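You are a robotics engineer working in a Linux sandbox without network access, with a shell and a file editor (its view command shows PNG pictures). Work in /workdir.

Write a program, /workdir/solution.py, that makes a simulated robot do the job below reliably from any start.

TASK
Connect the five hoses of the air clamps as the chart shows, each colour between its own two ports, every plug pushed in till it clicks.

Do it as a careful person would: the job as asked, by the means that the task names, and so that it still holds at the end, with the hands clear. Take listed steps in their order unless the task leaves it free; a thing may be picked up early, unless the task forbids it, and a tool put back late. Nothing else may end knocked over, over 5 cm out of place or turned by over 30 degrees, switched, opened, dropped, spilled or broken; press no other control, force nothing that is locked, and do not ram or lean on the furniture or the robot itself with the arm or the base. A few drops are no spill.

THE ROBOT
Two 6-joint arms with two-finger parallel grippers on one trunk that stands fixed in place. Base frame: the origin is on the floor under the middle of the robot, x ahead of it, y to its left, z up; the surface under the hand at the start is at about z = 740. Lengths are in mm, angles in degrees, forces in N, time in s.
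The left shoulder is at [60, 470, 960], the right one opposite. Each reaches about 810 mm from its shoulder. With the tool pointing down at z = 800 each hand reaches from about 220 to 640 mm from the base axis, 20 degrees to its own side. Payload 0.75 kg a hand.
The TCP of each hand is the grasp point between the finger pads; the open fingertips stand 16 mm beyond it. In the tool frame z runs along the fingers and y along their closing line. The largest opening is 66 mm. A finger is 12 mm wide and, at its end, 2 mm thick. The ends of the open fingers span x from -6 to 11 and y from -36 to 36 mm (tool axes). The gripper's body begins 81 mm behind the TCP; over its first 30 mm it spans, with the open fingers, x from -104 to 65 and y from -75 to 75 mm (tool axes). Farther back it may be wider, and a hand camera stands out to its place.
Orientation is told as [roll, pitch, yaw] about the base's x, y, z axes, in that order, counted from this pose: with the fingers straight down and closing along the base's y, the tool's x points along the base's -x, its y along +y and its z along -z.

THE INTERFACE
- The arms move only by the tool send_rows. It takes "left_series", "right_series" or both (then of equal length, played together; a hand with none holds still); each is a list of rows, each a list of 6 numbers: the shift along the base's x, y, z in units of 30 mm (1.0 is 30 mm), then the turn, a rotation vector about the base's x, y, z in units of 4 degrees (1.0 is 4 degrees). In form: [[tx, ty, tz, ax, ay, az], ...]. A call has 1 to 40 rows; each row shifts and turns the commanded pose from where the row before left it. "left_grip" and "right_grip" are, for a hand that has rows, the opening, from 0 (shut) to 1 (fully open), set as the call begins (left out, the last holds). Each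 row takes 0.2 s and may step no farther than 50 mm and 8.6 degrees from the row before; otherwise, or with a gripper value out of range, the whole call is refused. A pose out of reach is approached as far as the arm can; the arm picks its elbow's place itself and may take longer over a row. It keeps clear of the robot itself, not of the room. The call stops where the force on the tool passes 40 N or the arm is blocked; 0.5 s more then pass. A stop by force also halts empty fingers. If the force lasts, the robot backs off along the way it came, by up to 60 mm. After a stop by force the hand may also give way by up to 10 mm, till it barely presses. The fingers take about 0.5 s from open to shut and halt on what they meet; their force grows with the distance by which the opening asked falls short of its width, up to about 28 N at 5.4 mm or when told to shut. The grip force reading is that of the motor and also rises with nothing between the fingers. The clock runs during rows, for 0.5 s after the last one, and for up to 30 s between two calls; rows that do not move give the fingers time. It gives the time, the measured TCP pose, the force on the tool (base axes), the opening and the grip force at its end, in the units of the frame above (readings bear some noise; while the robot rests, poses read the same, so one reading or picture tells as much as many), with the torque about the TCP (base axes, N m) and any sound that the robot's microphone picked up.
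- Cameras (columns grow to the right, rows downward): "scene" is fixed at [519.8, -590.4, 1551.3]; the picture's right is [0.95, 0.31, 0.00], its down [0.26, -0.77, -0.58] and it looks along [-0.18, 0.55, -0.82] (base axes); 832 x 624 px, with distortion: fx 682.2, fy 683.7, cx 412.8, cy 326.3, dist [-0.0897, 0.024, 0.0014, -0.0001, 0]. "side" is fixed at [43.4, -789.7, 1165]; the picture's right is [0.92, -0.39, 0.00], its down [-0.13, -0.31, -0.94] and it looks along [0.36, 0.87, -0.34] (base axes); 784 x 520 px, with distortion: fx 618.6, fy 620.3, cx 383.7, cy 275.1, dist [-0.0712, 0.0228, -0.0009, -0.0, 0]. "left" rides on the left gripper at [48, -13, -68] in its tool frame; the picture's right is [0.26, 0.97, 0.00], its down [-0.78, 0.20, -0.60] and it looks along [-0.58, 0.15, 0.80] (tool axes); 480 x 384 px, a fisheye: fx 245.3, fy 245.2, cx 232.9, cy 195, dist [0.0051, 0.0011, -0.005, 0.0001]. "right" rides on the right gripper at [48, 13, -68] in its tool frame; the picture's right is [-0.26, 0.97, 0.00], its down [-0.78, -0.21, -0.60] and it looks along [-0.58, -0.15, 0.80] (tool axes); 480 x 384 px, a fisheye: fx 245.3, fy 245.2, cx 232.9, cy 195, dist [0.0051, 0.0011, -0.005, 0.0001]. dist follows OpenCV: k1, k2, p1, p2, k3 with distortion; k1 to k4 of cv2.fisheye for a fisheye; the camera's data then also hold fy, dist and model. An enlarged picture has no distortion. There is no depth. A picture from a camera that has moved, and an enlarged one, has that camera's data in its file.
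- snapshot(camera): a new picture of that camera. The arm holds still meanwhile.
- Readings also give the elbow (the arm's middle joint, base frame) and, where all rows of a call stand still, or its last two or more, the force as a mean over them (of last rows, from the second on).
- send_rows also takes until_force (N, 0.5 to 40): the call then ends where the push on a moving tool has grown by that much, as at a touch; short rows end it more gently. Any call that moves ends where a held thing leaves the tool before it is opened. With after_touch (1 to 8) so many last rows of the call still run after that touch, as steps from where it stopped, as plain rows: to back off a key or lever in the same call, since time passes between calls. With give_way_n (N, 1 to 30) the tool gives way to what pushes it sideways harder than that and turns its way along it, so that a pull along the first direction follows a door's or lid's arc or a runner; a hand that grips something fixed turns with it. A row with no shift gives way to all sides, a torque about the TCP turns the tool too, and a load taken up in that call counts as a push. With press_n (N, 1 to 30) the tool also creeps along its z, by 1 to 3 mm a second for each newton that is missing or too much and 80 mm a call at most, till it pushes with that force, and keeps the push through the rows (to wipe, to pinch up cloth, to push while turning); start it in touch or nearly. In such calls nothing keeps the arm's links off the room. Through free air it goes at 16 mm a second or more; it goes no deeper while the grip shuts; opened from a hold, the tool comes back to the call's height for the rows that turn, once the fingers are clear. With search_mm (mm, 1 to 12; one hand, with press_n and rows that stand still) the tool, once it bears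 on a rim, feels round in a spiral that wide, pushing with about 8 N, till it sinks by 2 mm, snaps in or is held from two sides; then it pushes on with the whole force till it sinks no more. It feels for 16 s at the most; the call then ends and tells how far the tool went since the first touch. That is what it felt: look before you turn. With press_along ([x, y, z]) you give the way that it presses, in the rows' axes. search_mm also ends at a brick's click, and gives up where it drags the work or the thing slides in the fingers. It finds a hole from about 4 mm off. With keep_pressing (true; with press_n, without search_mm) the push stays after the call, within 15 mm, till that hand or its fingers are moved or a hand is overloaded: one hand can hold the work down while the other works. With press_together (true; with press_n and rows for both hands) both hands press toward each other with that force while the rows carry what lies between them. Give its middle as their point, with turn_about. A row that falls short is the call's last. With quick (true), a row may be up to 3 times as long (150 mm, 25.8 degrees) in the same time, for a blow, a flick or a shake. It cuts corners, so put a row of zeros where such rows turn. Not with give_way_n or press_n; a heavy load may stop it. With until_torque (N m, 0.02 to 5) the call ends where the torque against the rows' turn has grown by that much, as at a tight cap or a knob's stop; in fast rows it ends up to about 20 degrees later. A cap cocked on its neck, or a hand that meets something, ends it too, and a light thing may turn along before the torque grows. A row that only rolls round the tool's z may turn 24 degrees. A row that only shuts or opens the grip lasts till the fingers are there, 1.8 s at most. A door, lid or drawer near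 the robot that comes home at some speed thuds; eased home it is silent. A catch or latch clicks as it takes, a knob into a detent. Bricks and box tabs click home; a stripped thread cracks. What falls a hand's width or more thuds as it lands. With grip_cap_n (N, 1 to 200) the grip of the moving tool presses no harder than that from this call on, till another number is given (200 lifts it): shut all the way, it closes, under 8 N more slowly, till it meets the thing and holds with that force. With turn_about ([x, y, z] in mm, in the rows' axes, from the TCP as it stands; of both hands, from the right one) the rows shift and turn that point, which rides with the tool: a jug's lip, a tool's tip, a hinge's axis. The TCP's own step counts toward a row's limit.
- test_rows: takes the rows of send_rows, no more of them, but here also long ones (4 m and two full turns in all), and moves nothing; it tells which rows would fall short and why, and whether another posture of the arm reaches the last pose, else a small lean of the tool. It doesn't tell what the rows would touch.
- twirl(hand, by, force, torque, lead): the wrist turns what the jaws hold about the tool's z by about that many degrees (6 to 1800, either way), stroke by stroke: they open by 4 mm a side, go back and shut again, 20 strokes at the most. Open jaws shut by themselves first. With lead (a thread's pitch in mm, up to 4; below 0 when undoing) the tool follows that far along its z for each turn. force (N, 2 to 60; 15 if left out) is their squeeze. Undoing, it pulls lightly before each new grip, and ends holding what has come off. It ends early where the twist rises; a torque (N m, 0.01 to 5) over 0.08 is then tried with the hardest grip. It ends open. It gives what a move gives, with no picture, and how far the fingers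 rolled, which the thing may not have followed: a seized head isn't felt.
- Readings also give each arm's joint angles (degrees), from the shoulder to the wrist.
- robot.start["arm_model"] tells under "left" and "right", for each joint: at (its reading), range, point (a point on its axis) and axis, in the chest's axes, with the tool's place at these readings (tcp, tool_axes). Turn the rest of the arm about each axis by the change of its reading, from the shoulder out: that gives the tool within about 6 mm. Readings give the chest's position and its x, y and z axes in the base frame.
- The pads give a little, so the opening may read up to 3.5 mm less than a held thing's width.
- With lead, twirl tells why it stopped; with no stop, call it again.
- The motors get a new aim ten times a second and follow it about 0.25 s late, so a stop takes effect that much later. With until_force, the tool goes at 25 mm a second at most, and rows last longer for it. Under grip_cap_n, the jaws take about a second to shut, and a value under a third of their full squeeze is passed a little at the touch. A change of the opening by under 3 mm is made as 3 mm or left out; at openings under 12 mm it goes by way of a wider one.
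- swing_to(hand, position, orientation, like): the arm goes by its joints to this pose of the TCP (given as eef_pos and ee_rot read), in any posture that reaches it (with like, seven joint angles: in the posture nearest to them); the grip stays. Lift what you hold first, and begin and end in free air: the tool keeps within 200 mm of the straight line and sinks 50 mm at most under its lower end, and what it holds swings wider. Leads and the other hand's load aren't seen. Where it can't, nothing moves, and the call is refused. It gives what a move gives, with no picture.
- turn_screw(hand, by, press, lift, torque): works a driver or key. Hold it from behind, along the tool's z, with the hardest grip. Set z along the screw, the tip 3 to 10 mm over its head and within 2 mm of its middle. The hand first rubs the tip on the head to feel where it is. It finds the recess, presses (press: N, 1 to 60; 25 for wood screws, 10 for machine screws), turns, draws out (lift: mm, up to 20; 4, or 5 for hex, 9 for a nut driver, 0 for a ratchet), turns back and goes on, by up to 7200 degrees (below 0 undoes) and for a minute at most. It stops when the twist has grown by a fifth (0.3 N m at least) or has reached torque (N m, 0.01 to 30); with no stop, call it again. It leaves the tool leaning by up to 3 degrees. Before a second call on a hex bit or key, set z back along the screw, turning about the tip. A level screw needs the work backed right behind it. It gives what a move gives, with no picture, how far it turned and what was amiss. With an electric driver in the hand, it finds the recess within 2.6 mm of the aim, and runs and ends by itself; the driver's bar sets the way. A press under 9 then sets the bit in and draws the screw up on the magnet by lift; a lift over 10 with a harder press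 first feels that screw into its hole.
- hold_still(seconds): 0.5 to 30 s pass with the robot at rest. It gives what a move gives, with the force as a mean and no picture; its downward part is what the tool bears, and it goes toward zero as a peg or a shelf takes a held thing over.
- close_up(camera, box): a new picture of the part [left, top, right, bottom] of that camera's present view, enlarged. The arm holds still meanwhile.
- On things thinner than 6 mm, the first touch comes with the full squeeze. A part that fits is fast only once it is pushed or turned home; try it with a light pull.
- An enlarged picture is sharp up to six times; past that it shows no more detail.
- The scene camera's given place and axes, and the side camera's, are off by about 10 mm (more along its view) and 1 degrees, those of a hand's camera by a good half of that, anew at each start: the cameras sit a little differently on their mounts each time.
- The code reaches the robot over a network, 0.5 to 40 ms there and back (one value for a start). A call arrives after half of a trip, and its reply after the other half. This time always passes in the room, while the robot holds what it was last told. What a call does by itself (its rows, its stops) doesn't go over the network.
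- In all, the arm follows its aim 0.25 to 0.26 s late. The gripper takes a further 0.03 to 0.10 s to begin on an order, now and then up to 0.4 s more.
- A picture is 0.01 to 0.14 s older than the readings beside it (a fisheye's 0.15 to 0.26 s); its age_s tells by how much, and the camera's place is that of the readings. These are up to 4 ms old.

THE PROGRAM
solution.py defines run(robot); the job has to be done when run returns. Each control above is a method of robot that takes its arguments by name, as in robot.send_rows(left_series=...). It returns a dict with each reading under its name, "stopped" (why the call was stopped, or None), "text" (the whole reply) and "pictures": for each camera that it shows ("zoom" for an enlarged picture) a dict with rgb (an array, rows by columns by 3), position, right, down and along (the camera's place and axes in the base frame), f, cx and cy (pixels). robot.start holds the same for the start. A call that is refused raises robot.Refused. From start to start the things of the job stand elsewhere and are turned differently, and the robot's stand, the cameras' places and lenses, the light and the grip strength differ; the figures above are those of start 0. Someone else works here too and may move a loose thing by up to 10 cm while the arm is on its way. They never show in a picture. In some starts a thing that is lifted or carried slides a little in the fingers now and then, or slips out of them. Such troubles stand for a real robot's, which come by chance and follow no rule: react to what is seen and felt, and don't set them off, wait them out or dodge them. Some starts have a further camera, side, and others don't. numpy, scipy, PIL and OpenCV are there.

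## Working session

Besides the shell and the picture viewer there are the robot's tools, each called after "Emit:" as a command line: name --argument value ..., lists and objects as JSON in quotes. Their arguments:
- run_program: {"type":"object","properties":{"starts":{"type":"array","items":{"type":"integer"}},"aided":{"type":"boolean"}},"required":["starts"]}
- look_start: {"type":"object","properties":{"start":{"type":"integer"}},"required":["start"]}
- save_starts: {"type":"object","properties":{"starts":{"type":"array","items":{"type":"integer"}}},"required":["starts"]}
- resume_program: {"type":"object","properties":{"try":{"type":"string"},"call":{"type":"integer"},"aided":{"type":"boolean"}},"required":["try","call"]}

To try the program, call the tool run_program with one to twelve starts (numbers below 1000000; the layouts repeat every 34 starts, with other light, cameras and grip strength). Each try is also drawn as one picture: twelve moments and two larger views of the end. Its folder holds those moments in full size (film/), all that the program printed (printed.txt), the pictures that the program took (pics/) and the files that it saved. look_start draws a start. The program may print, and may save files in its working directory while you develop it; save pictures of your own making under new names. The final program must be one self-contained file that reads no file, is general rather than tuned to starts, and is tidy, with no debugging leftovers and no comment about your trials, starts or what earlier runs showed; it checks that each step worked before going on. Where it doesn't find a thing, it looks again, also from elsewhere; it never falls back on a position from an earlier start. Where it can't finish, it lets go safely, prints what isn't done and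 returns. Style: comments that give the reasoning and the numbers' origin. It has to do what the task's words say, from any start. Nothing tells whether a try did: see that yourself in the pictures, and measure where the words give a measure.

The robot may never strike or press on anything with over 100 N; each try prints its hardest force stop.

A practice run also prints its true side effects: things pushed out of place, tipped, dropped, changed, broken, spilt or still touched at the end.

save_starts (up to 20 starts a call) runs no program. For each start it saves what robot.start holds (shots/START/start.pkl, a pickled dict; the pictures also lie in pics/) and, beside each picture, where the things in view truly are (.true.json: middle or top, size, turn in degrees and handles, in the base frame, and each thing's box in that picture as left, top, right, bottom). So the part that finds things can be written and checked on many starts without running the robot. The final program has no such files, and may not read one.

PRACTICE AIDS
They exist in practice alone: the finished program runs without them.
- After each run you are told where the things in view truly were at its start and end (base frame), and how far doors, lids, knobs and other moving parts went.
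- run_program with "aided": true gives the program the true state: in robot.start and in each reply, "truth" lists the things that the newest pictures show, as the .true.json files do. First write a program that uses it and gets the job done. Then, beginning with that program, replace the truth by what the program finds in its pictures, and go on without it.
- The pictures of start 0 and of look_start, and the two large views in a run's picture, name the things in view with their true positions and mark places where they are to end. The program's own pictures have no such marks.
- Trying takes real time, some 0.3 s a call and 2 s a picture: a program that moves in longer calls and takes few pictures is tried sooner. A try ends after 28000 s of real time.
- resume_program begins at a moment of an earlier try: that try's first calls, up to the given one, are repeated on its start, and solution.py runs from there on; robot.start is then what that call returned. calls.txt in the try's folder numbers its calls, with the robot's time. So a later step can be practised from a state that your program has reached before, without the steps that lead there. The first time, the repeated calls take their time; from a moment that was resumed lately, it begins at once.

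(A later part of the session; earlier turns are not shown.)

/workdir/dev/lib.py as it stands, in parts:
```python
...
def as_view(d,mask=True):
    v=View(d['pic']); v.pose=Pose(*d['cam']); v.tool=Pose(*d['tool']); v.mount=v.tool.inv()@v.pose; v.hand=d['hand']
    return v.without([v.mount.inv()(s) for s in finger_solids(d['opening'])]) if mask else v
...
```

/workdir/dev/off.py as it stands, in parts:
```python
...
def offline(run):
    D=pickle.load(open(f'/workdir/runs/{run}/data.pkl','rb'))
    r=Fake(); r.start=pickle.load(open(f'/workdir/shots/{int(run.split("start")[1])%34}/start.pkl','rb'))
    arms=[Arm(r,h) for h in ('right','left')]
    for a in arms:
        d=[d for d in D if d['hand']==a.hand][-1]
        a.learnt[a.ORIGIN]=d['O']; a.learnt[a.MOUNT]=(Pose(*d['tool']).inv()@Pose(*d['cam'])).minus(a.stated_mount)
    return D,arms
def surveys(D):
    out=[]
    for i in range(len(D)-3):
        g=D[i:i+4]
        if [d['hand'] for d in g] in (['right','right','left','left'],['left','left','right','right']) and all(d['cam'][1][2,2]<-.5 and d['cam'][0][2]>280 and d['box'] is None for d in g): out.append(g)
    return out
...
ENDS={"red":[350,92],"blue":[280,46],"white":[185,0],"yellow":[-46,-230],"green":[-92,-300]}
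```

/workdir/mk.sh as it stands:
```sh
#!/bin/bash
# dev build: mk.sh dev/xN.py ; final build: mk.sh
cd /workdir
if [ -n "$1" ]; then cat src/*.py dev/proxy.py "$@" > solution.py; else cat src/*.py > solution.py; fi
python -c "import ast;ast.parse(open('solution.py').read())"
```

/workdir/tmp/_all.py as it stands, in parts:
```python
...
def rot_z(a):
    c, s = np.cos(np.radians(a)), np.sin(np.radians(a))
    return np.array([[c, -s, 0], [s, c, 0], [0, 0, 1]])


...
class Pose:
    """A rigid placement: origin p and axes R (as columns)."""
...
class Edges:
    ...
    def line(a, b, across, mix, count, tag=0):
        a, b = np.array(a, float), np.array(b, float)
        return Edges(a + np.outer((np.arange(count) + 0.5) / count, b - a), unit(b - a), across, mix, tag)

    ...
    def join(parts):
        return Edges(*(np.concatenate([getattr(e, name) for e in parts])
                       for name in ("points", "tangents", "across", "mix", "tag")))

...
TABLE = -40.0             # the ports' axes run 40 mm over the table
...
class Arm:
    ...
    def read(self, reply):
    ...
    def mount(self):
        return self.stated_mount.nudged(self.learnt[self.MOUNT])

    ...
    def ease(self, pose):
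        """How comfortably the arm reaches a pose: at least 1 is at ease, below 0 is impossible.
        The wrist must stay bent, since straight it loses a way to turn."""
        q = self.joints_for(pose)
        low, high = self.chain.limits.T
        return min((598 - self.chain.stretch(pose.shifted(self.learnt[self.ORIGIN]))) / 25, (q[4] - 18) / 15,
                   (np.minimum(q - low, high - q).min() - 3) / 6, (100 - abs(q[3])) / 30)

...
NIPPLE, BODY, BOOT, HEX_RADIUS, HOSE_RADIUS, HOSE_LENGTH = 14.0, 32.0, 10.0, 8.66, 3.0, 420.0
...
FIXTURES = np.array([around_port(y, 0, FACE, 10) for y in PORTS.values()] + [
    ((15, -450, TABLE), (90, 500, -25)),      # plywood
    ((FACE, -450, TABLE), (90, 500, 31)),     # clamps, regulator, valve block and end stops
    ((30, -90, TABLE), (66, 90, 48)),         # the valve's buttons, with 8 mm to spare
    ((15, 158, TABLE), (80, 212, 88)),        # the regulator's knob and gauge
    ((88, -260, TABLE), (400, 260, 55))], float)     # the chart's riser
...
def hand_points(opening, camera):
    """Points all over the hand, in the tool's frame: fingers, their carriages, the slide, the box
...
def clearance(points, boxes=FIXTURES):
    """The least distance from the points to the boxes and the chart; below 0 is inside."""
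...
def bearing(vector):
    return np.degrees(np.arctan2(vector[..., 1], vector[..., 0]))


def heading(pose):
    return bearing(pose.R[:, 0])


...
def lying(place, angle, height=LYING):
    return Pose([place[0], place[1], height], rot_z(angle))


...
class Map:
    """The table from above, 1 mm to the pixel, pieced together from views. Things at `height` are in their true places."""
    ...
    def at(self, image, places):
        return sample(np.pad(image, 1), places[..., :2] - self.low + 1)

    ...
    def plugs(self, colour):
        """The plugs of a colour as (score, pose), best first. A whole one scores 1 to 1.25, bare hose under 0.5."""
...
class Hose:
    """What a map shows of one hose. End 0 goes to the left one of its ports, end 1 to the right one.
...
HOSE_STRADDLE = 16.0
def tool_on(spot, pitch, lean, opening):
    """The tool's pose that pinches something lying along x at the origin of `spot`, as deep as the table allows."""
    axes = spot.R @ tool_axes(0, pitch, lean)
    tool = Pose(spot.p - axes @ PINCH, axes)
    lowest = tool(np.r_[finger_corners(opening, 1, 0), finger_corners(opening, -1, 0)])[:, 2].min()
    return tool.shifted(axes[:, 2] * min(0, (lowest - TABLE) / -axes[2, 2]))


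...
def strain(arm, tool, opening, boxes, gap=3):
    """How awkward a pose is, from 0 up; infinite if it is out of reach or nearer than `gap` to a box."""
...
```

```bash
cd /workdir && cat dev/t_drag.py dev/off.py dev/sum.py dev/maps.py dev/x9.py dev/proxy.py
```

```text
exec(open('/workdir/dev/off.py').read())
import time
ims=[]; LIM=dict(green=-25,yellow=-25,white=255,blue=325)
for s in range(1,13):
    D,arms=offline(f'019_start{s}'); S=surveys(D)
    m=Map([as_view(d) for d in S[0]]); im=map_image(m); out=[]
    for c in LIM:
        h=Hose(m,c,ENDS[c],set()); x,y=h.line[0]
        if y<LIM[c]+20 and x<-45: continue
        t=time.time(); p=plan_drag(arms,m,h,0,LIM[c],False,FIXTURES,lambda s:0)
        k=np.linalg.norm(h.line-p.spot.p[:2],axis=1).argmin(); k=len(h.line)-1 if p.by_plug else k
        plug=foresee_drag(h.line,k,p.goal.p[None,:2])[1][0]
        col=dict(green=(0,255,0),yellow=(0,255,255),white=(255,255,255),blue=(255,100,0))[c]
        cv2.arrowedLine(im,pix(m,p.spot.p),pix(m,p.goal.p),(255,0,255),2,tipLength=.08); cv2.circle(im,pix(m,plug),12,col,3); cv2.circle(im,pix(m,plug),15,(0,0,0),1)
        out.append(f'{c[0]} {p.arm.hand[0]} k{k} l{p.lean} c{p.cost:.1f} {time.time()-t:.0f}s')
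    print(s,' | '.join(out)); cv2.putText(im,str(s),(5,270),0,1,(255,255,255),2); ims.append(cv2.resize(im,None,fx=.48,fy=.48,interpolation=cv2.INTER_AREA))
cv2.imwrite('tmp/a.png',montage(ims,3))
exec(open('/workdir/dev/lib.py').read())
def say(*a): print(*a)
class Fake: pass
def offline(run):
    D=pickle.load(open(f'/workdir/runs/{run}/data.pkl','rb'))
    r=Fake(); r.start=pickle.load(open(f'/workdir/shots/{int(run.split("start")[1])%34}/start.pkl','rb'))
    arms=[Arm(r,h) for h in ('right','left')]
    for a in arms:
        d=[d for d in D if d['hand']==a.hand][-1]
        a.learnt[a.ORIGIN]=d['O']; a.learnt[a.MOUNT]=(Pose(*d['tool']).inv()@Pose(*d['cam'])).minus(a.stated_mount)
    return D,arms
def surveys(D):
    out=[]
    for i in range(len(D)-3):
        g=D[i:i+4]
        if [d['hand'] for d in g] in (['right','right','left','left'],['left','left','right','right']) and all(d['cam'][1][2,2]<-.5 and d['cam'][0][2]>280 and d['box'] is None for d in g): out.append(g)
    return out
def pix(m,p): return (int(round((m.seen.shape[0]-1-(p[1]-m.low[1])))),int(round((m.seen.shape[1]-1-(p[0]-m.low[0])))))
def map_image(m): return np.ascontiguousarray(np.clip(np.exp(m.logs)*[110,130,100]-10,0,255).astype('u1')[...,::-1].transpose(1,0,2)[::-1,::-1])

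ENDS={"red":[350,92],"blue":[280,46],"white":[185,0],"yellow":[-46,-230],"green":[-92,-300]}
import sys,glob,re
for d in sorted(glob.glob(f'/workdir/runs/{sys.argv[1]}_start*'),key=lambda d:int(d.split('start')[1])):
    L=open(d+'/dev.txt').read().split('\n'); out=[]
    for l in L:
        w=l.split()
        if not w: continue
        if w[0]=='DRAG': out.append(f'd:{w[1][0]}{w[2]}{w[4][0]}')
        elif w[0]=='RESULT': out.append(f"{w[1][0]}{w[w.index('force')+1]}{'' if w[-1]=='True' else 'X'}")
        elif w[0]=='shove': out.append('^')
        elif w[0]=='TROUBLE': out.append('['+' '.join(w[2:])+']')
        elif w[0]=='GAPS': out.append('g'+','.join(re.findall(r'(?:float64\(|: )(-?[\d.]+|inf)',l)))
        elif w[0]=='sight' and w[2]=='False': out.append('nosight')
        elif w[0]=='held' and float(w[-2])<=.45: out.append('nofit')
    print(d.split('start')[1],':',' '.join(out))
import sys,glob,cv2
from montage import montage
run=sys.argv[1]; sel=[int(a) for a in sys.argv[2:]]
F=sorted(glob.glob(f'/workdir/runs/{run}/map*.jpg')); F=[F[k] for k in sel] if sel else F
k=.48 if len(F)>8 else .7
cv2.imwrite('/workdir/tmp/a.png',montage([cv2.resize(cv2.imread(f),None,fx=k,fy=k,interpolation=cv2.INTER_AREA) for f in F],3 if len(F)>8 else 2))
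DATA=[]; MAPS=[]
_look=Arm.look
def _logged_look(a,box=None):
    v=_look(a,box); r=a.robot.last
    if len(a.sightings)>=4: DATA.append(dict(hand=a.hand,pic=r['pictures']['zoom' if box else a.hand],cam=(v.pose.p,v.pose.R),tool=(a.tool.p,a.tool.R),opening=a.opening,truth=r.get('truth'),line=LINES[0],O=a.learnt[a.ORIGIN].copy(),box=box))
    return v
Arm.look=_logged_look
LINES=[0]; _say=say
def say(*a):
    LINES[0]+=1; _say(*a)
def _pix(m,p): return (int(round((m.seen.shape[0]-1-(p[1]-m.low[1])))),int(round((m.seen.shape[1]-1-(p[0]-m.low[0])))))
def watch(job,m,hose,end):
    im=np.ascontiguousarray(np.clip(np.exp(m.logs)*[110,130,100]-10,0,255).astype('u1')[...,::-1].transpose(1,0,2)[::-1,::-1])
    for p in hose.line[::2]: cv2.circle(im,_pix(m,p),1,(0,0,0),-1)
    for k,q in enumerate(hose.plugs):
        if q is not None: cv2.arrowedLine(im,_pix(m,q([-32,0,0])),_pix(m,q([14,0,0])),(255,0,255) if k==end else (0,0,0),1,cv2.LINE_AA)
    cv2.putText(im,f'{len(MAPS)} {hose.colour} {end}',(5,270),0,.9,(255,255,255),2); MAPS.append(im)
    say('MAP',len(MAPS)-1,hose.colour,end,[None if q is None else q.p[:2].round().tolist() for q in hose.plugs],'calls',len(job.arms[0].robot.log))
def experiment(robot):
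    t=time.time()
    try: _run(robot)
    finally:
        print('maps',len(MAPS),'real %.0f'%(time.time()-t))
        pickle.dump(DATA,open('data.pkl','wb')); robot.log=[l for l in robot.log if l[0]=='send_rows']
        for k,im in enumerate(MAPS): cv2.imwrite(f'map{k:02d}.jpg',im)


# ======== development only ========
import pickle, time, traceback, os
np.set_printoptions(precision=2,suppress=True,linewidth=200)
class Proxy:
    def __init__(s,robot):
        s._r=robot; s.start=robot.start; s.Refused=robot.Refused; s.log=[('start',{},robot.start)]; s.last=robot.start; s.truth=robot.start.get('truth')
    def __getattr__(s,name):
        f=getattr(s._r,name)
        def call(**kw):
            r=f(**kw); s.log.append((name,kw,r)); s.last=r
            if r.get('truth'): s.truth=r['truth']
            return r
        return call
    def save(s):
        pickle.dump(s.log,open('log.pkl','wb'))
_run=run
def run(robot):
    p=Proxy(robot)
    try: experiment(p)
    except Exception: print(traceback.format_exc())
    finally: p.save()
_LOG=open('dev.txt','w')
def say(*a):
    print(*a,file=_LOG,flush=True)
def brief(r,h):
    out=f"F{np.array(r[h+'_wrist_force'])} M{np.array(r[h+'_moment'])} o{r[h+'_opening']}"
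    for l in r['text'].split('\n'):
        if not l.startswith(('t:','left','right','chest')): out+=' ## '+l
    return out
def true_origin(robot):
    c=[t for t in robot.start['truth'] if t['name']=='hose chart'][0]['centre']; return np.array([c[0]-190,c[1],780.])
def true_plugs(things,origin,colour):
    hose=[t for t in things if t['name']==colour+' air hose'][0]; out=[]
    for t in things:
        if t['name']==colour+' hose plug':
            c=np.array(t['centre']); e=min(map(np.array,hose['corners']),key=lambda e:np.linalg.norm(e-c)); d=unit(c-e); 
            out.append(Pose(c+14*d-origin+[0,0,.5],rot_z(np.degrees(np.arctan2(d[1],d[0])))))
    return sorted(out,key=lambda p:p.p[1])
```

```bash
cd /workdir && cat src/d_arm.py src/e_calibrate.py
```

```text
# ------------------------------------------------------------------ one arm

class Arm:
    """Moves one hand by its true pose in the rail's frame.

    Three poses differ. The command is what the rows add up to. The reading trails it by the droop
    under the arm's weight and by a dead band of friction in each joint. The true pose differs from
    the reading by an offset and some sag in each joint; those are learnt from pictures of the rail."""

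    # Degrees by which each joint's command exceeds its reading, per unit of Chain.leverage, and half the
    # dead band; both from reaching the same poses from either side.
    DROOP = np.array([0, -1.8, -0.6, -0.5, -0.55, 0])
    DEAD_BAND = np.array([0.27, 0.3, 0.42, 0.17, 0.17, 0.33])
    DEAD_BAND_LOADED = np.array([0, 0.65, 0, 0, 0, 0])
    # Degrees by which each joint yields to 1 N m, from loading one joint at a time with the hand held fast.
    YIELD = np.array([0.71, 0.31, 0.23, 1.2, 0.9, 2.05])
    # The learnt values, and how far they may be from their first guess.
    OFFSET, SAG, MOUNT, ORIGIN = slice(0, 6), slice(6, 12), slice(12, 18), slice(18, 21)
    SPREAD = np.r_[1.5, 1.5, 1.5, 2.5, 2.5, 2.5, 0.01, 0.4, 0.4, 0.4, 0.4, 0.01, 8, 8, 10, 0.7, 0.7, 0.7, 40, 40, 5]

    def __init__(self, robot, hand):
        self.robot, self.hand, self.side = robot, hand, SIDE[hand]
        self.chain, self.clicks = Chain(hand, robot.start), 0
        self.read(robot.start)
        self.command = self.chain.pose(self.q + self.droop(self.q))
        self.stated_mount = self.chain.pose(self.q).inv() @ View(robot.start["pictures"][hand]).stated
        self.guess = np.zeros(21)
        self.guess[self.SAG] = 0, 0.2, 0.3, 0.1, 0.2, 0
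        self.guess_information = np.diag(self.SPREAD**-2.0)
        self.learnt, self.information = self.guess.copy(), self.guess_information.copy()
        self.sightings = []

    # -- readings and the model of the true pose

    def read(self, reply):
        def value(name):
            return reply[f"{self.hand}_{name}"]
        tool = Rotation.from_euler("xyz", value("ee_rot"), degrees=True).as_matrix() @ DOWN
        self.q = self.chain.joints(Pose(value("eef_pos"), tool))
        self.opening, self.force = value("opening"), np.array(value("wrist_force"))
        self.clicks += "snap" in (reply.get("heard") or "")
        return reply

    def droop(self, q):
        return self.DROOP * self.chain.leverage(q)

    def dead_band(self, q):
        return self.DEAD_BAND + self.DEAD_BAND_LOADED * np.abs(self.chain.leverage(q))

    def tool_at(self, q, learnt):
        true = q + learnt[self.OFFSET] + learnt[self.SAG] * self.chain.leverage(q)
        return self.chain.pose(true).shifted(-learnt[self.ORIGIN])

    def camera_at(self, q, learnt):
        return self.tool_at(q, learnt) @ self.stated_mount.nudged(learnt[self.MOUNT])

    @property
    def tool(self):
        return self.tool_at(self.q, self.learnt)

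    @property
    def mount(self):
        return self.stated_mount.nudged(self.learnt[self.MOUNT])

    def joints_for(self, pose):
        true = self.chain.joints(pose.shifted(self.learnt[self.ORIGIN]))
        return true - self.learnt[self.OFFSET] - self.learnt[self.SAG] * self.chain.leverage(true)

    def ease(self, pose):
        """How comfortably the arm reaches a pose: at least 1 is at ease, below 0 is impossible.
        The wrist must stay bent, since straight it loses a way to turn."""
        q = self.joints_for(pose)
        low, high = self.chain.limits.T
        return min((598 - self.chain.stretch(pose.shifted(self.learnt[self.ORIGIN]))) / 25, (q[4] - 18) / 15,
                   (np.minimum(q - low, high - q).min() - 3) / 6, (100 - abs(q[3])) / 30)

    # -- moving

    def send(self, commands, grip=None, still=0, **options):
        rows = []
        for command in commands:
            step = command.minus(self.command)
            count = int(max(np.linalg.norm(step[:3]) / 48, np.linalg.norm(step[3:]) / 8.3)) + 1
            rows += [(step / count / [30, 30, 30, 4, 4, 4]).tolist()] * count
            self.command = command
        rows += [[0.0] * 6] * still
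        if grip is not None:
            options[self.hand + "_grip"] = float(np.clip(grip / 66.1, 0, 1))
        while True:
            reply = self.read(self.robot.send_rows(**{self.hand + "_series": rows[:40]}, **options))
            rows = rows[40:]
            if reply["stopped"]:      # a stop puts the command where the hand is
                self.command = self.chain.pose(self.q)
            if reply["stopped"] or not rows:
                return reply

    def locate_command(self, way=0):
        """Sets the command by the reading, with the arm in free air. A joint that has just moved (way is
        its direction) lies at the end of its dead band, any other (way 0) somewhere within it."""
        middle, band = self.q + self.droop(self.q), self.dead_band(self.q)
        lead = np.clip(self.chain.joints(self.command) - middle, -band, band)
        self.command = self.chain.pose(middle + np.where(way, way * band, lead))

    def line_to(self, start, goal, step):
        """Joint readings along a straight line of the TCP, slow at both ends. The tool turns as the joints
        would take it, which chooses the way round that the wrist can go."""
        first, last = self.joints_for(start), self.joints_for(goal)
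        length = max(np.linalg.norm(goal.p - start.p) / step, np.abs(last - first).max() / min(0.25 * step, 8))
        count = int(np.ceil(1.35 * length + 0.3))
        shares = np.arange(1, count + 1) / count
        shares = 0.3 * shares + 0.7 * (3 * shares**2 - 2 * shares**3)
        return [self.joints_for(Pose(start.p + s * (goal.p - start.p), self.tool_at(first + s * (last - first), self.learnt).R))
                for s in shares]

    def move(self, *goals, step=35, grip=None, still=1, **options):
        """Through the goals, at up to `step` mm a row. Each joint is led by its droop and its dead band."""
        path, start = [], self.tool
        for goal in goals:
            path += self.line_to(start, goal, step)
            start = goal
        lead = self.chain.joints(self.command) - self.q - self.droop(self.q)
        anchor, way, commands = self.q.copy(), np.zeros(6), []
        for q in path:
            moved = np.abs(q - anchor) > 0.06        # the encoders' step is 0.09 degrees
            way = np.where(moved, np.sign(q - anchor), way)
            anchor = np.where(moved, q, anchor)
            commands.append(self.chain.pose(q + self.droop(q) + np.where(way, way * self.dead_band(q), lead)))
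        before = self.q
        reply = self.send(commands, grip, still, **options)
        self.locate_command(0 if reply["stopped"] else way * (np.abs(self.q - before) > 0.15))
        return reply

    def settle(self, goal, point=(0, 0, 0), within=0.7, tries=4):
        """Corrects until a point of the tool is that near to where the goal puts it."""
        for _ in range(tries):
            if np.linalg.norm(self.tool(point) - goal(point)) < within:
                break
            self.move(goal)

    def press(self, goal, point, force, way, rows=3):
        """Aims at the goal while a point of the tool exerts a force (N). The waist yields some 3 mm to each
        newton and the elbow a tenth of that, so a command that simply lay farther ahead would push askew;
        each joint is led instead by what its own share of the load bends it, and by its friction along `way`."""
        q = self.joints_for(goal)
        _, slope = jacobian(lambda angles: self.tool_at(angles, self.learnt)(point), q)
        torque = np.degrees(slope.T @ force) / 1000
        sliding = np.tanh((self.joints_for(goal.shifted(way)) - q) / 0.01)
        first = self.chain.joints(self.command)
        last = q + self.droop(q) + sliding * self.dead_band(q) + self.YIELD * torque
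        return self.send([self.chain.pose(first + (last - first) * (k + 1) / rows) for k in range(rows)])

    def grip(self, opening, still=3, **options):
        return self.send([], opening, still, **options)

    # -- seeing

    def look(self, box=None):
        """A picture of the hand's camera, whole or a part enlarged; its pose is the camera's in the rail's frame."""
        if box is None:
            view = View(self.robot.snapshot(camera=self.hand)["pictures"][self.hand])
        else:
            view = View(self.robot.close_up(camera=self.hand, box=[int(v) for v in box])["pictures"]["zoom"])
        view.q, view.pose = self.q, self.camera_at(self.q, self.learnt)
        return view

    def past_fingers(self, view):
        return view.without([self.mount.inv()(solid) for solid in finger_solids(self.opening)])

    def learn_mount(self, view):
        """The camera may sit 20 mm from its stated place; the open fingers show where it is."""
        edges = finger_outline(self.opening)
        shifts = lattice(np.arange(-16, 16.1), np.arange(-16, 16.1), np.arange(-30, 30.1, 2))
        scores = placement_scores(view, edges, self.stated_mount.inv(), shifts, view.f[0] / 100, 0.5)
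        fit = fit_edges(view, lambda x: edges, lambda x: self.stated_mount.nudged(x).inv(),
                        np.r_[-self.stated_mount.R @ shifts[scores.argmax()], 0, 0, 0],
                        np.zeros(6), np.diag(self.SPREAD[self.MOUNT]**-2.0), (5, 3, 2, 1.5))
        if fit.met.mean() < 0.7:
            return False
        # The errors along one edge are much alike, so its points count for far less than their number.
        self.guess[self.MOUNT] = self.learnt[self.MOUNT] = fit.x
        self.guess_information[self.MOUNT, self.MOUNT] += fit.information / 10
        self.information = self.guess_information.copy()
        return True

    def sight_rail(self, view):
        """Finds the rail's edges near where they are expected and learns from them. True if found."""
        expected = self.camera_at(view.q, self.learnt)
        edges = RAIL[view.sees(expected.inv()(RAIL.points))]
        distance = np.linalg.norm(edges.points - expected.p, axis=1)
        edges = edges[distance < np.where(edges.tag == "ring", 0.8, 1.6) * view.f[0]]
        labels = edges[edges.tag == "label"]
        if len(labels) < 10:
            return False
        _, slope = jacobian(lambda v: self.camera_at(view.q, v).minus(expected), self.learnt)
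        doubt = slope @ np.linalg.solve(self.information, slope.T) + np.diag([1, 1, 1, 0.04, 0.04, 0.04])

        # Coarse search: shifts across and along the line of sight, and turns about it, to three times the doubt.
        middle = labels.points.mean(0)
        sight, depth = unit(middle - expected.p), np.linalg.norm(middle - expected.p)
        level = unit(np.cross(sight, [0, 0, 1]))
        axes = np.array([level, np.cross(sight, level), sight])
        moves = axes @ np.c_[np.eye(3), np.radians(np.cross(np.eye(3), middle - expected.p)).T]
        reach = np.minimum(3 * np.sqrt(np.diag(moves @ doubt @ moves.T)), [20, 20, 36])
        steps = np.array([1.5, 1.5, 6]) * depth / view.f[0]
        shifts = lattice(*(s * np.arange(-np.ceil(r / s), np.ceil(r / s) + 1) for r, s in zip(reach, steps))) @ axes
        turns = round(3 * np.sqrt(sight @ doubt[3:, 3:] @ sight) / 1.5)
        near = edges[np.abs(edges.points[:, 1] - middle[1]) < 130][::2]
        best = -1, None
        for angle in 1.5 * np.arange(-turns, turns + 1):
            camera = expected.nudged(np.r_[0, 0, 0, angle * sight])
            scores = placement_scores(view, near, camera.inv(), -shifts @ camera.R, 1.5)
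            if scores.max() > best[0]:
                best = scores.max(), np.r_[shifts[scores.argmax()], angle * sight]

        fit = fit_edges(view, lambda x: edges, lambda x: expected.nudged(x).inv(), best[1], np.zeros(6),
                        np.linalg.inv(doubt), (4, 3, 2, 1.5, 1.5))
        if fit.met[edges.tag != "foot"].sum() < 18 or fit.met[edges.tag == "label"].mean() < 0.6:
            return False
        self.sightings.append((view.q, expected.nudged(fit.x), fit.information / 6))
        self.relearn()
        view.pose = self.camera_at(view.q, self.learnt)
        return True

    def relearn(self):
        """Least squares over the sightings. The model is good to about 0.8 mm and 0.2 degrees across the
        table; the newest sighting is trusted more than that, since the hand is to work right there."""
        roots = []
        for k, (_, _, information) in enumerate(self.sightings):
            slack = np.array([0.8, 0.8, 0.8, 0.2, 0.2, 0.2]) * (0.15 if k == len(self.sightings) - 1 else 1)
            values, vectors = np.linalg.eigh(np.linalg.inv(np.linalg.inv(information + 1e-6 * np.eye(6)) + np.diag(slack**2)))
            roots.append(np.sqrt(np.maximum(values, 0))[:, None] * vectors.T)

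        def misses(learnt):
            return np.array([root @ self.camera_at(q, learnt).minus(camera)
                             for (q, camera, _), root in zip(self.sightings, roots)])

        for _ in range(3):
            miss, slope = jacobian(misses, self.learnt)
            weight = 1 / (1 + (miss**2).sum(1) / 25)      # a sighting that fits nothing else counts little
            self.information = self.guess_information + np.einsum("n,nik,nil->kl", weight, slope, slope)
            self.learnt = self.learnt - np.linalg.solve(self.information, np.einsum("n,nik,ni->k", weight, slope, miss)
                                                        + self.guess_information @ (self.learnt - self.guess))


# -------------------------------------------------------------- calibration

class Trouble(Exception):
    """A step that did not work."""


def tool_axes(yaw=0, pitch=0, roll=0):
    """Fingers down and pitched forward, rolled about the forward direction, which is then turned by yaw."""
    return rot_z(yaw) @ rot_x(roll) @ rot_y(-pitch) @ DOWN


def viewpoint(arm, target, distance, axes, angle=14):
    """The tool's pose that shows the target `angle` degrees off the fingers' direction; up to about
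    25 degrees the fingers hide nothing."""
    camera = np.array(target, float) - distance * axes @ rot_y(-angle)[:, 2]
    return Pose(camera - axes @ arm.mount.p, axes)


def park(arm):
    """High, in front of its own shoulder, where it is out of the other arm's way."""
    place = np.array([300, arm.side * 500, 1020]) - arm.learnt[arm.ORIGIN]
    arm.move(Pose(place, DOWN), step=45, still=0)


def calibrate(arm):
    """Learns where the camera sits, where the rail is, and how the arm's true pose differs from its readings."""
    s = arm.side
    fingers_found = block_found = False
    # Until the rail is found the origin is zero, so these places are in the base's frame.
    for x, y, z, pitch in ((320, 90, 950, 38), (280, 30, 990, 38), (360, 160, 960, 42), (250, 120, 930, 30)):
        arm.move(Pose(np.array([x, s * y, z]) - arm.learnt[arm.ORIGIN], tool_axes(0, pitch)), grip=66.1)
        fingers_found = fingers_found or arm.learn_mount(arm.look((70, 30, 410, 330)))
        if not fingers_found:
            continue
        view = arm.past_fingers(arm.look())
        origin = find_valve_block(view, view.pose.shifted(arm.learnt[arm.ORIGIN]))
        if origin is not None:
            arm.guess[arm.ORIGIN] = arm.learnt[arm.ORIGIN] = origin
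            block_found = arm.sight_rail(view)
            if block_found:
                break
    if not block_found:
        raise Trouble(f"the {arm.hand} hand's camera did not find the rail")
    # Views along this arm's half of the rail, with the wrist turned differently in each.
    for y, distance, yaw, pitch, roll in ((40, 200, -25, 36, 0), (110, 190, 30, 30, 0), (200, 180, -40, 28, 0),
                                          (290, 180, 35, 26, 0), (300, 230, -20, 20, 15), (140, 170, 0, 30, -20)):
        pose = viewpoint(arm, (FACE, s * y, 10), distance, tool_axes(s * yaw, pitch, s * roll), 20)
        if arm.ease(pose) > 0:
            arm.move(pose)
            arm.sight_rail(arm.past_fingers(arm.look()))
    if len(arm.sightings) < 4:
        raise Trouble(f"the {arm.hand} hand's camera saw too little of the rail")


def read_chart(arms):
    """The connections, from left to right, read by the first of several views that shows them clearly."""
    for distance, yaw in ((340, 25), (300, 35), (380, 20)):
        for arm, other in (arms, arms[::-1]):
            park(other)
            arm.move(viewpoint(arm, CHART((160, arm.side * 40, 0)), distance, tool_axes(-arm.side * yaw, 50), 12), grip=66.1)
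            ends = connections_in(arm.past_fingers(arm.look()))
            if ends:
                return dict(sorted(ends.items(), key=lambda item: -item[1][0]))
    raise Trouble("the chart could not be read")
```

View /workdir/tmp/a.png

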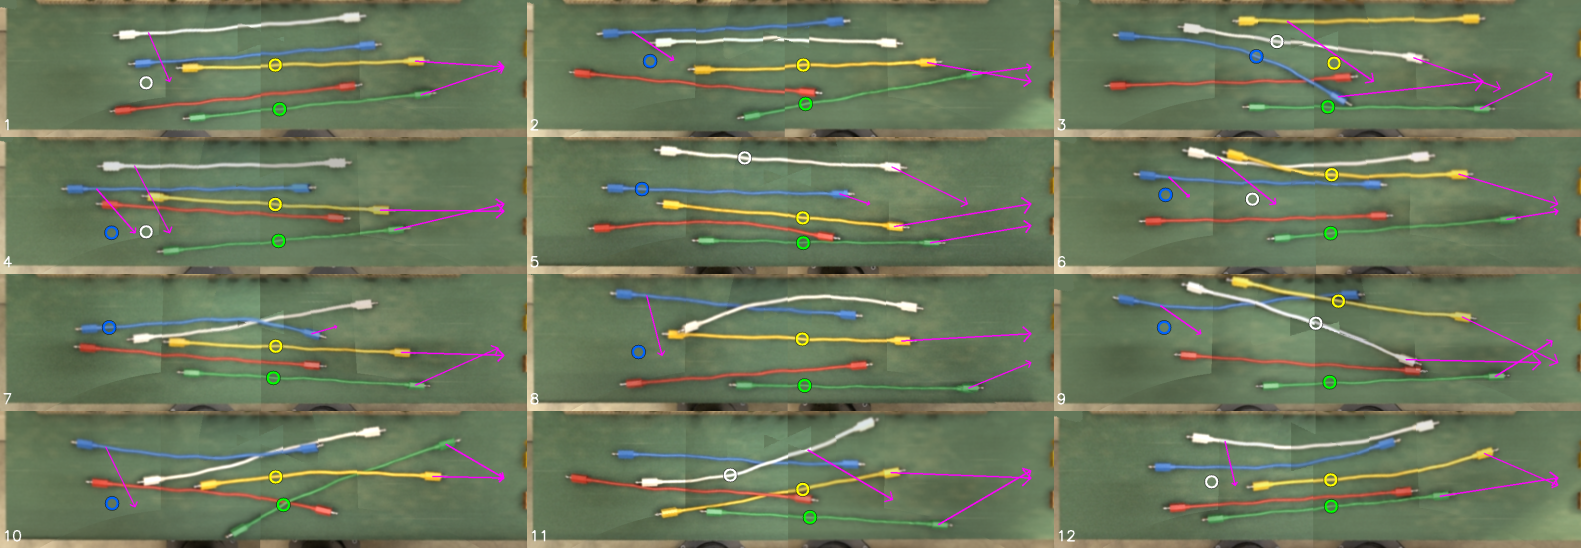

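```bash
cd /workdir && cat > dev/t_d5.py <<'E'
exec(open('/workdir/dev/off.py').read())
for s,c in ((5,'white'),(9,'white'),(3,'white'),(3,'blue'),(11,'white'),(6,'white')):
    D,arms=offline(f'019_start{s}'); S=surveys(D)
    m=Map([as_view(d) for d in S[0]])
    h=Hose(m,c,ENDS[c],set()); line=h.line
    print(s,c,line[0].round(),h.plugs[0].p.round(),round(heading(h.plugs[0])))
    for k in (7,9,11,13,17):
        spot=lying(line[k], bearing(line[k + 1] - line[k - 1]), TABLE + HOSE_RADIUS)
        sh=m.at(m.shares[c], line[k - 1:k + 2]).min()
        out=[]
        for arm in arms[1:]:
            for back in (0,180):
                for lean in (0,-15,15,-25,25):
                    t=tool_on(spot@Pose(R=rot_z(back)),15,lean,HOSE_STRADDLE)
                    out.append('%.1f(%.1f,%.0f)'%(strain(arm,t,HOSE_STRADDLE,FIXTURES),arm.ease(t),clearance(t(hand_points(16,arm.mount.p)))))
        print('  ',k,line[k].round(),'%.2f'%sh,' '.join(out))
E
./mk.sh && python dev/t_d5.py
```

```text
5 white [ -7. 250.] [ -8. 264. -32.] 86
   7 [-14. 201.] 1.00 inf(1.8,-21) inf(2.6,-27) inf(0.3,-6) inf(1.6,-31) inf(-0.7,7) inf(2.9,-19) inf(2.2,-13) inf(1.2,-25) 0.4(1.2,5) inf(-0.8,-32)
   9 [-16. 188.] 1.00 inf(1.8,-19) inf(2.6,-27) inf(0.3,-9) inf(1.4,-32) inf(-0.7,1) inf(2.7,-21) inf(2.3,-6) inf(0.9,-25) 0.1(1.2,7) inf(-2.1,-32)
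   11 [-18. 174.] 1.00 inf(1.8,-21) inf(2.6,-27) inf(0.4,-13) inf(1.4,-34) inf(-0.6,4) inf(2.3,-18) inf(2.5,-6) inf(0.4,-24) 0.0(1.0,9) inf(-2.3,-32)
   13 [-19. 160.] 1.00 inf(1.8,-19) inf(2.6,-27) inf(0.4,-13) inf(1.3,-34) inf(-0.4,1) inf(1.9,-11) inf(2.5,-6) inf(-0.1,-24) 0.0(0.9,10) inf(-2.3,-32)
   17 [-19. 132.] 1.00 inf(1.9,-23) inf(2.1,-26) inf(0.6,-17) inf(0.7,-33) inf(-0.2,3) inf(1.0,-13) 0.8(2.4,4) inf(-2.1,-25) 0.0(0.9,12) inf(-2.2,-32)
9 white [ -8. 252.] [ -5. 264. -32.] 74
   7 [-21. 205.] 1.00 inf(2.3,-21) inf(1.7,-27) inf(0.7,-6) inf(-0.1,-34) inf(-0.3,10) inf(2.3,-18) inf(2.2,-6) inf(0.1,-20) 0.0(1.5,12) inf(-2.3,-27)
   9 [-25. 192.] 1.00 inf(2.3,-17) inf(1.6,-26) inf(0.7,-10) inf(-0.3,-33) inf(-0.3,9) inf(2.0,-24) inf(2.3,-6) inf(-0.4,-25) 0.0(1.7,15) inf(-2.2,-26)
   11 [-28. 178.] 1.00 inf(2.3,-25) inf(1.5,-26) inf(0.7,-9) inf(-0.5,-30) inf(-0.3,10) inf(1.7,-12) inf(2.4,-4) inf(-1.2,-16) 0.0(1.8,18) inf(-2.2,-26)
   13 [-31. 164.] 1.00 inf(2.3,-14) inf(1.3,-23) inf(0.8,-8) inf(-0.9,-27) inf(-0.3,5) inf(1.4,-6) inf(2.5,-1) inf(-2.1,-15) 0.0(1.9,21) inf(-2.2,-26)
   17 [-36. 137.] 1.00 inf(2.4,-12) inf(0.8,-15) inf(0.9,-8) inf(-2.3,-22) inf(-0.2,11) inf(0.8,3) 0.0(2.5,22) inf(-2.1,-17) 0.0(2.1,33) inf(-2.3,-21)
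3 white [-36. 258.] [-38. 271. -32.] 83
   7 [-47. 210.] 1.00 inf(2.0,-10) inf(2.6,-23) 0.7(0.5,13) inf(1.2,-24) inf(-0.5,33) inf(2.9,-12) 0.0(2.1,15) inf(1.1,-18) 0.0(1.5,37) inf(-1.1,-19)
   9 [-50. 196.] 1.00 inf(2.0,-11) inf(2.5,-15) 0.7(0.5,13) inf(1.1,-19) inf(-0.5,34) inf(2.8,-10) 0.0(2.2,18) inf(0.9,-24) 0.0(1.6,40) inf(-2.2,-24)
   11 [-52. 182.] 1.00 inf(2.0,-10) inf(2.4,-27) 0.7(0.5,14) inf(1.0,-22) inf(-0.5,32) inf(2.5,-8) 0.0(2.3,21) inf(0.5,-12) 0.0(1.8,43) inf(-2.2,-19)
   13 [-54. 168.] 1.00 inf(1.9,-7) inf(2.5,-24) 0.9(0.5,16) inf(1.1,-23) inf(-0.5,35) inf(2.0,-6) 0.0(2.5,23) inf(-0.1,-9) 0.0(1.3,45) inf(-2.2,-19)
   17 [-56. 141.] 1.00 inf(2.0,-8) inf(1.9,-25) 0.5(0.6,17) inf(0.5,-25) inf(-0.3,37) 0.0(1.2,11) 0.0(2.5,29) inf(-2.0,-4) 0.0(1.4,46) inf(-2.2,-19)
3 blue [-55. 395.] [-55. 407. -32.] 87
   7 [-58. 346.] 1.00 0.0(1.5,14) inf(2.7,-3) 2.6(0.1,36) inf(2.7,-19) inf(-0.6,48) 0.0(2.4,17) 0.0(1.3,37) inf(3.0,-3) inf(-0.1,50) inf(2.7,-19)
   9 [-59. 332.] 1.00 0.0(1.6,8) inf(2.7,-3) 2.2(0.1,29) inf(2.7,-19) inf(-0.6,43) 0.0(2.4,14) 0.0(1.3,35) inf(3.0,-3) 2.3(0.1,49) inf(2.6,-19)
   11 [-61. 318.] 1.00 0.0(1.6,9) inf(2.7,-6) 2.2(0.1,30) inf(2.7,-19) inf(-0.6,44) 0.0(2.4,16) 0.0(1.4,37) inf(3.0,-3) 1.8(0.2,51) inf(2.4,-19)
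   13 [-62. 304.] 1.00 0.0(1.4,12) inf(2.6,-3) inf(-0.0,33) inf(2.6,-19) inf(-0.9,47) 0.0(2.6,15) 0.0(1.6,35) inf(3.1,-3) inf(-0.0,49) inf(2.2,-19)
   17 [-63. 276.] 1.00 0.0(1.5,17) inf(2.6,-3) 2.6(0.1,38) inf(2.6,-19) inf(-0.9,51) 0.0(2.7,11) 0.0(1.7,34) inf(3.0,-3) 1.4(0.3,54) inf(1.8,-19)
11 white [-128.  290.] [-128.  302.  -32.] 90
   7 [-128.  242.] 1.00 0.0(0.9,68) 0.0(2.2,41) inf(-0.3,98) 0.0(2.3,22) inf(-0.5,112) 0.0(3.0,62) 0.1(0.9,89) 0.0(2.9,34) inf(-1.0,108) 0.0(1.9,19)
   9 [-127.  228.] 1.00 0.0(1.0,65) 0.0(2.3,37) inf(-0.2,96) 0.0(2.4,22) inf(-0.5,110) 0.0(3.0,64) 0.0(1.2,91) 0.0(2.6,36) inf(-1.3,108) 0.0(1.5,20)
   11 [-127.  214.] 1.00 0.0(1.1,65) 0.0(2.4,37) inf(-0.1,96) 0.0(2.4,22) inf(-0.5,111) 0.0(3.0,65) 0.0(1.4,92) 0.0(2.3,39) inf(-1.1,109) 0.0(1.1,20)
   13 [-126.  200.] 1.00 0.0(1.0,66) 0.0(2.2,42) 2.7(0.0,95) 0.0(2.3,24) inf(-0.1,115) 0.0(3.0,61) 0.3(0.7,86) 0.0(1.9,36) inf(-1.2,105) 0.1(0.8,18)
   17 [-121.  172.] 1.00 0.0(1.1,61) 0.0(2.2,38) 1.1(0.4,90) 0.0(2.2,19) 1.3(0.3,111) 0.0(2.1,56) 2.2(0.1,81) 0.0(1.0,34) inf(-1.0,101) inf(-0.2,14)
6 white [-13. 250.] [-10. 262. -32.] 79
   7 [-23. 202.] 1.00 inf(2.1,-16) inf(2.7,-27) inf(0.6,-4) inf(1.3,-34) inf(-0.4,7) inf(2.8,-23) inf(1.6,-6) inf(1.9,-24) 0.0(1.0,13) inf(0.2,-26)
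   9 [-27. 189.] 1.00 inf(2.1,-25) inf(2.6,-27) inf(0.6,-10) inf(1.2,-32) inf(-0.4,10) inf(2.8,-16) inf(1.7,-4) inf(1.7,-21) 0.0(1.1,18) inf(-0.1,-26)
   11 [-31. 176.] 1.00 inf(2.0,-19) inf(2.7,-21) inf(0.5,-6) inf(1.2,-27) inf(-0.5,7) inf(2.8,-6) inf(1.8,0) inf(1.5,-16) 0.0(1.3,22) inf(-0.5,-26)
   13 [-34. 162.] 1.00 inf(1.9,-13) inf(2.7,-21) inf(0.4,-8) inf(1.3,-26) inf(-0.7,11) inf(2.9,-2) inf(2.1,3) inf(1.1,-15) 0.0(1.5,25) inf(-1.1,-23)
   17 [-36. 134.] 1.00 inf(1.9,-19) inf(2.5,-20) inf(0.4,-3) inf(1.1,-22) inf(-0.6,16) inf(2.2,0) 0.0(2.5,20) inf(0.2,-13) 0.0(1.2,30) inf(-2.3,-23)
```

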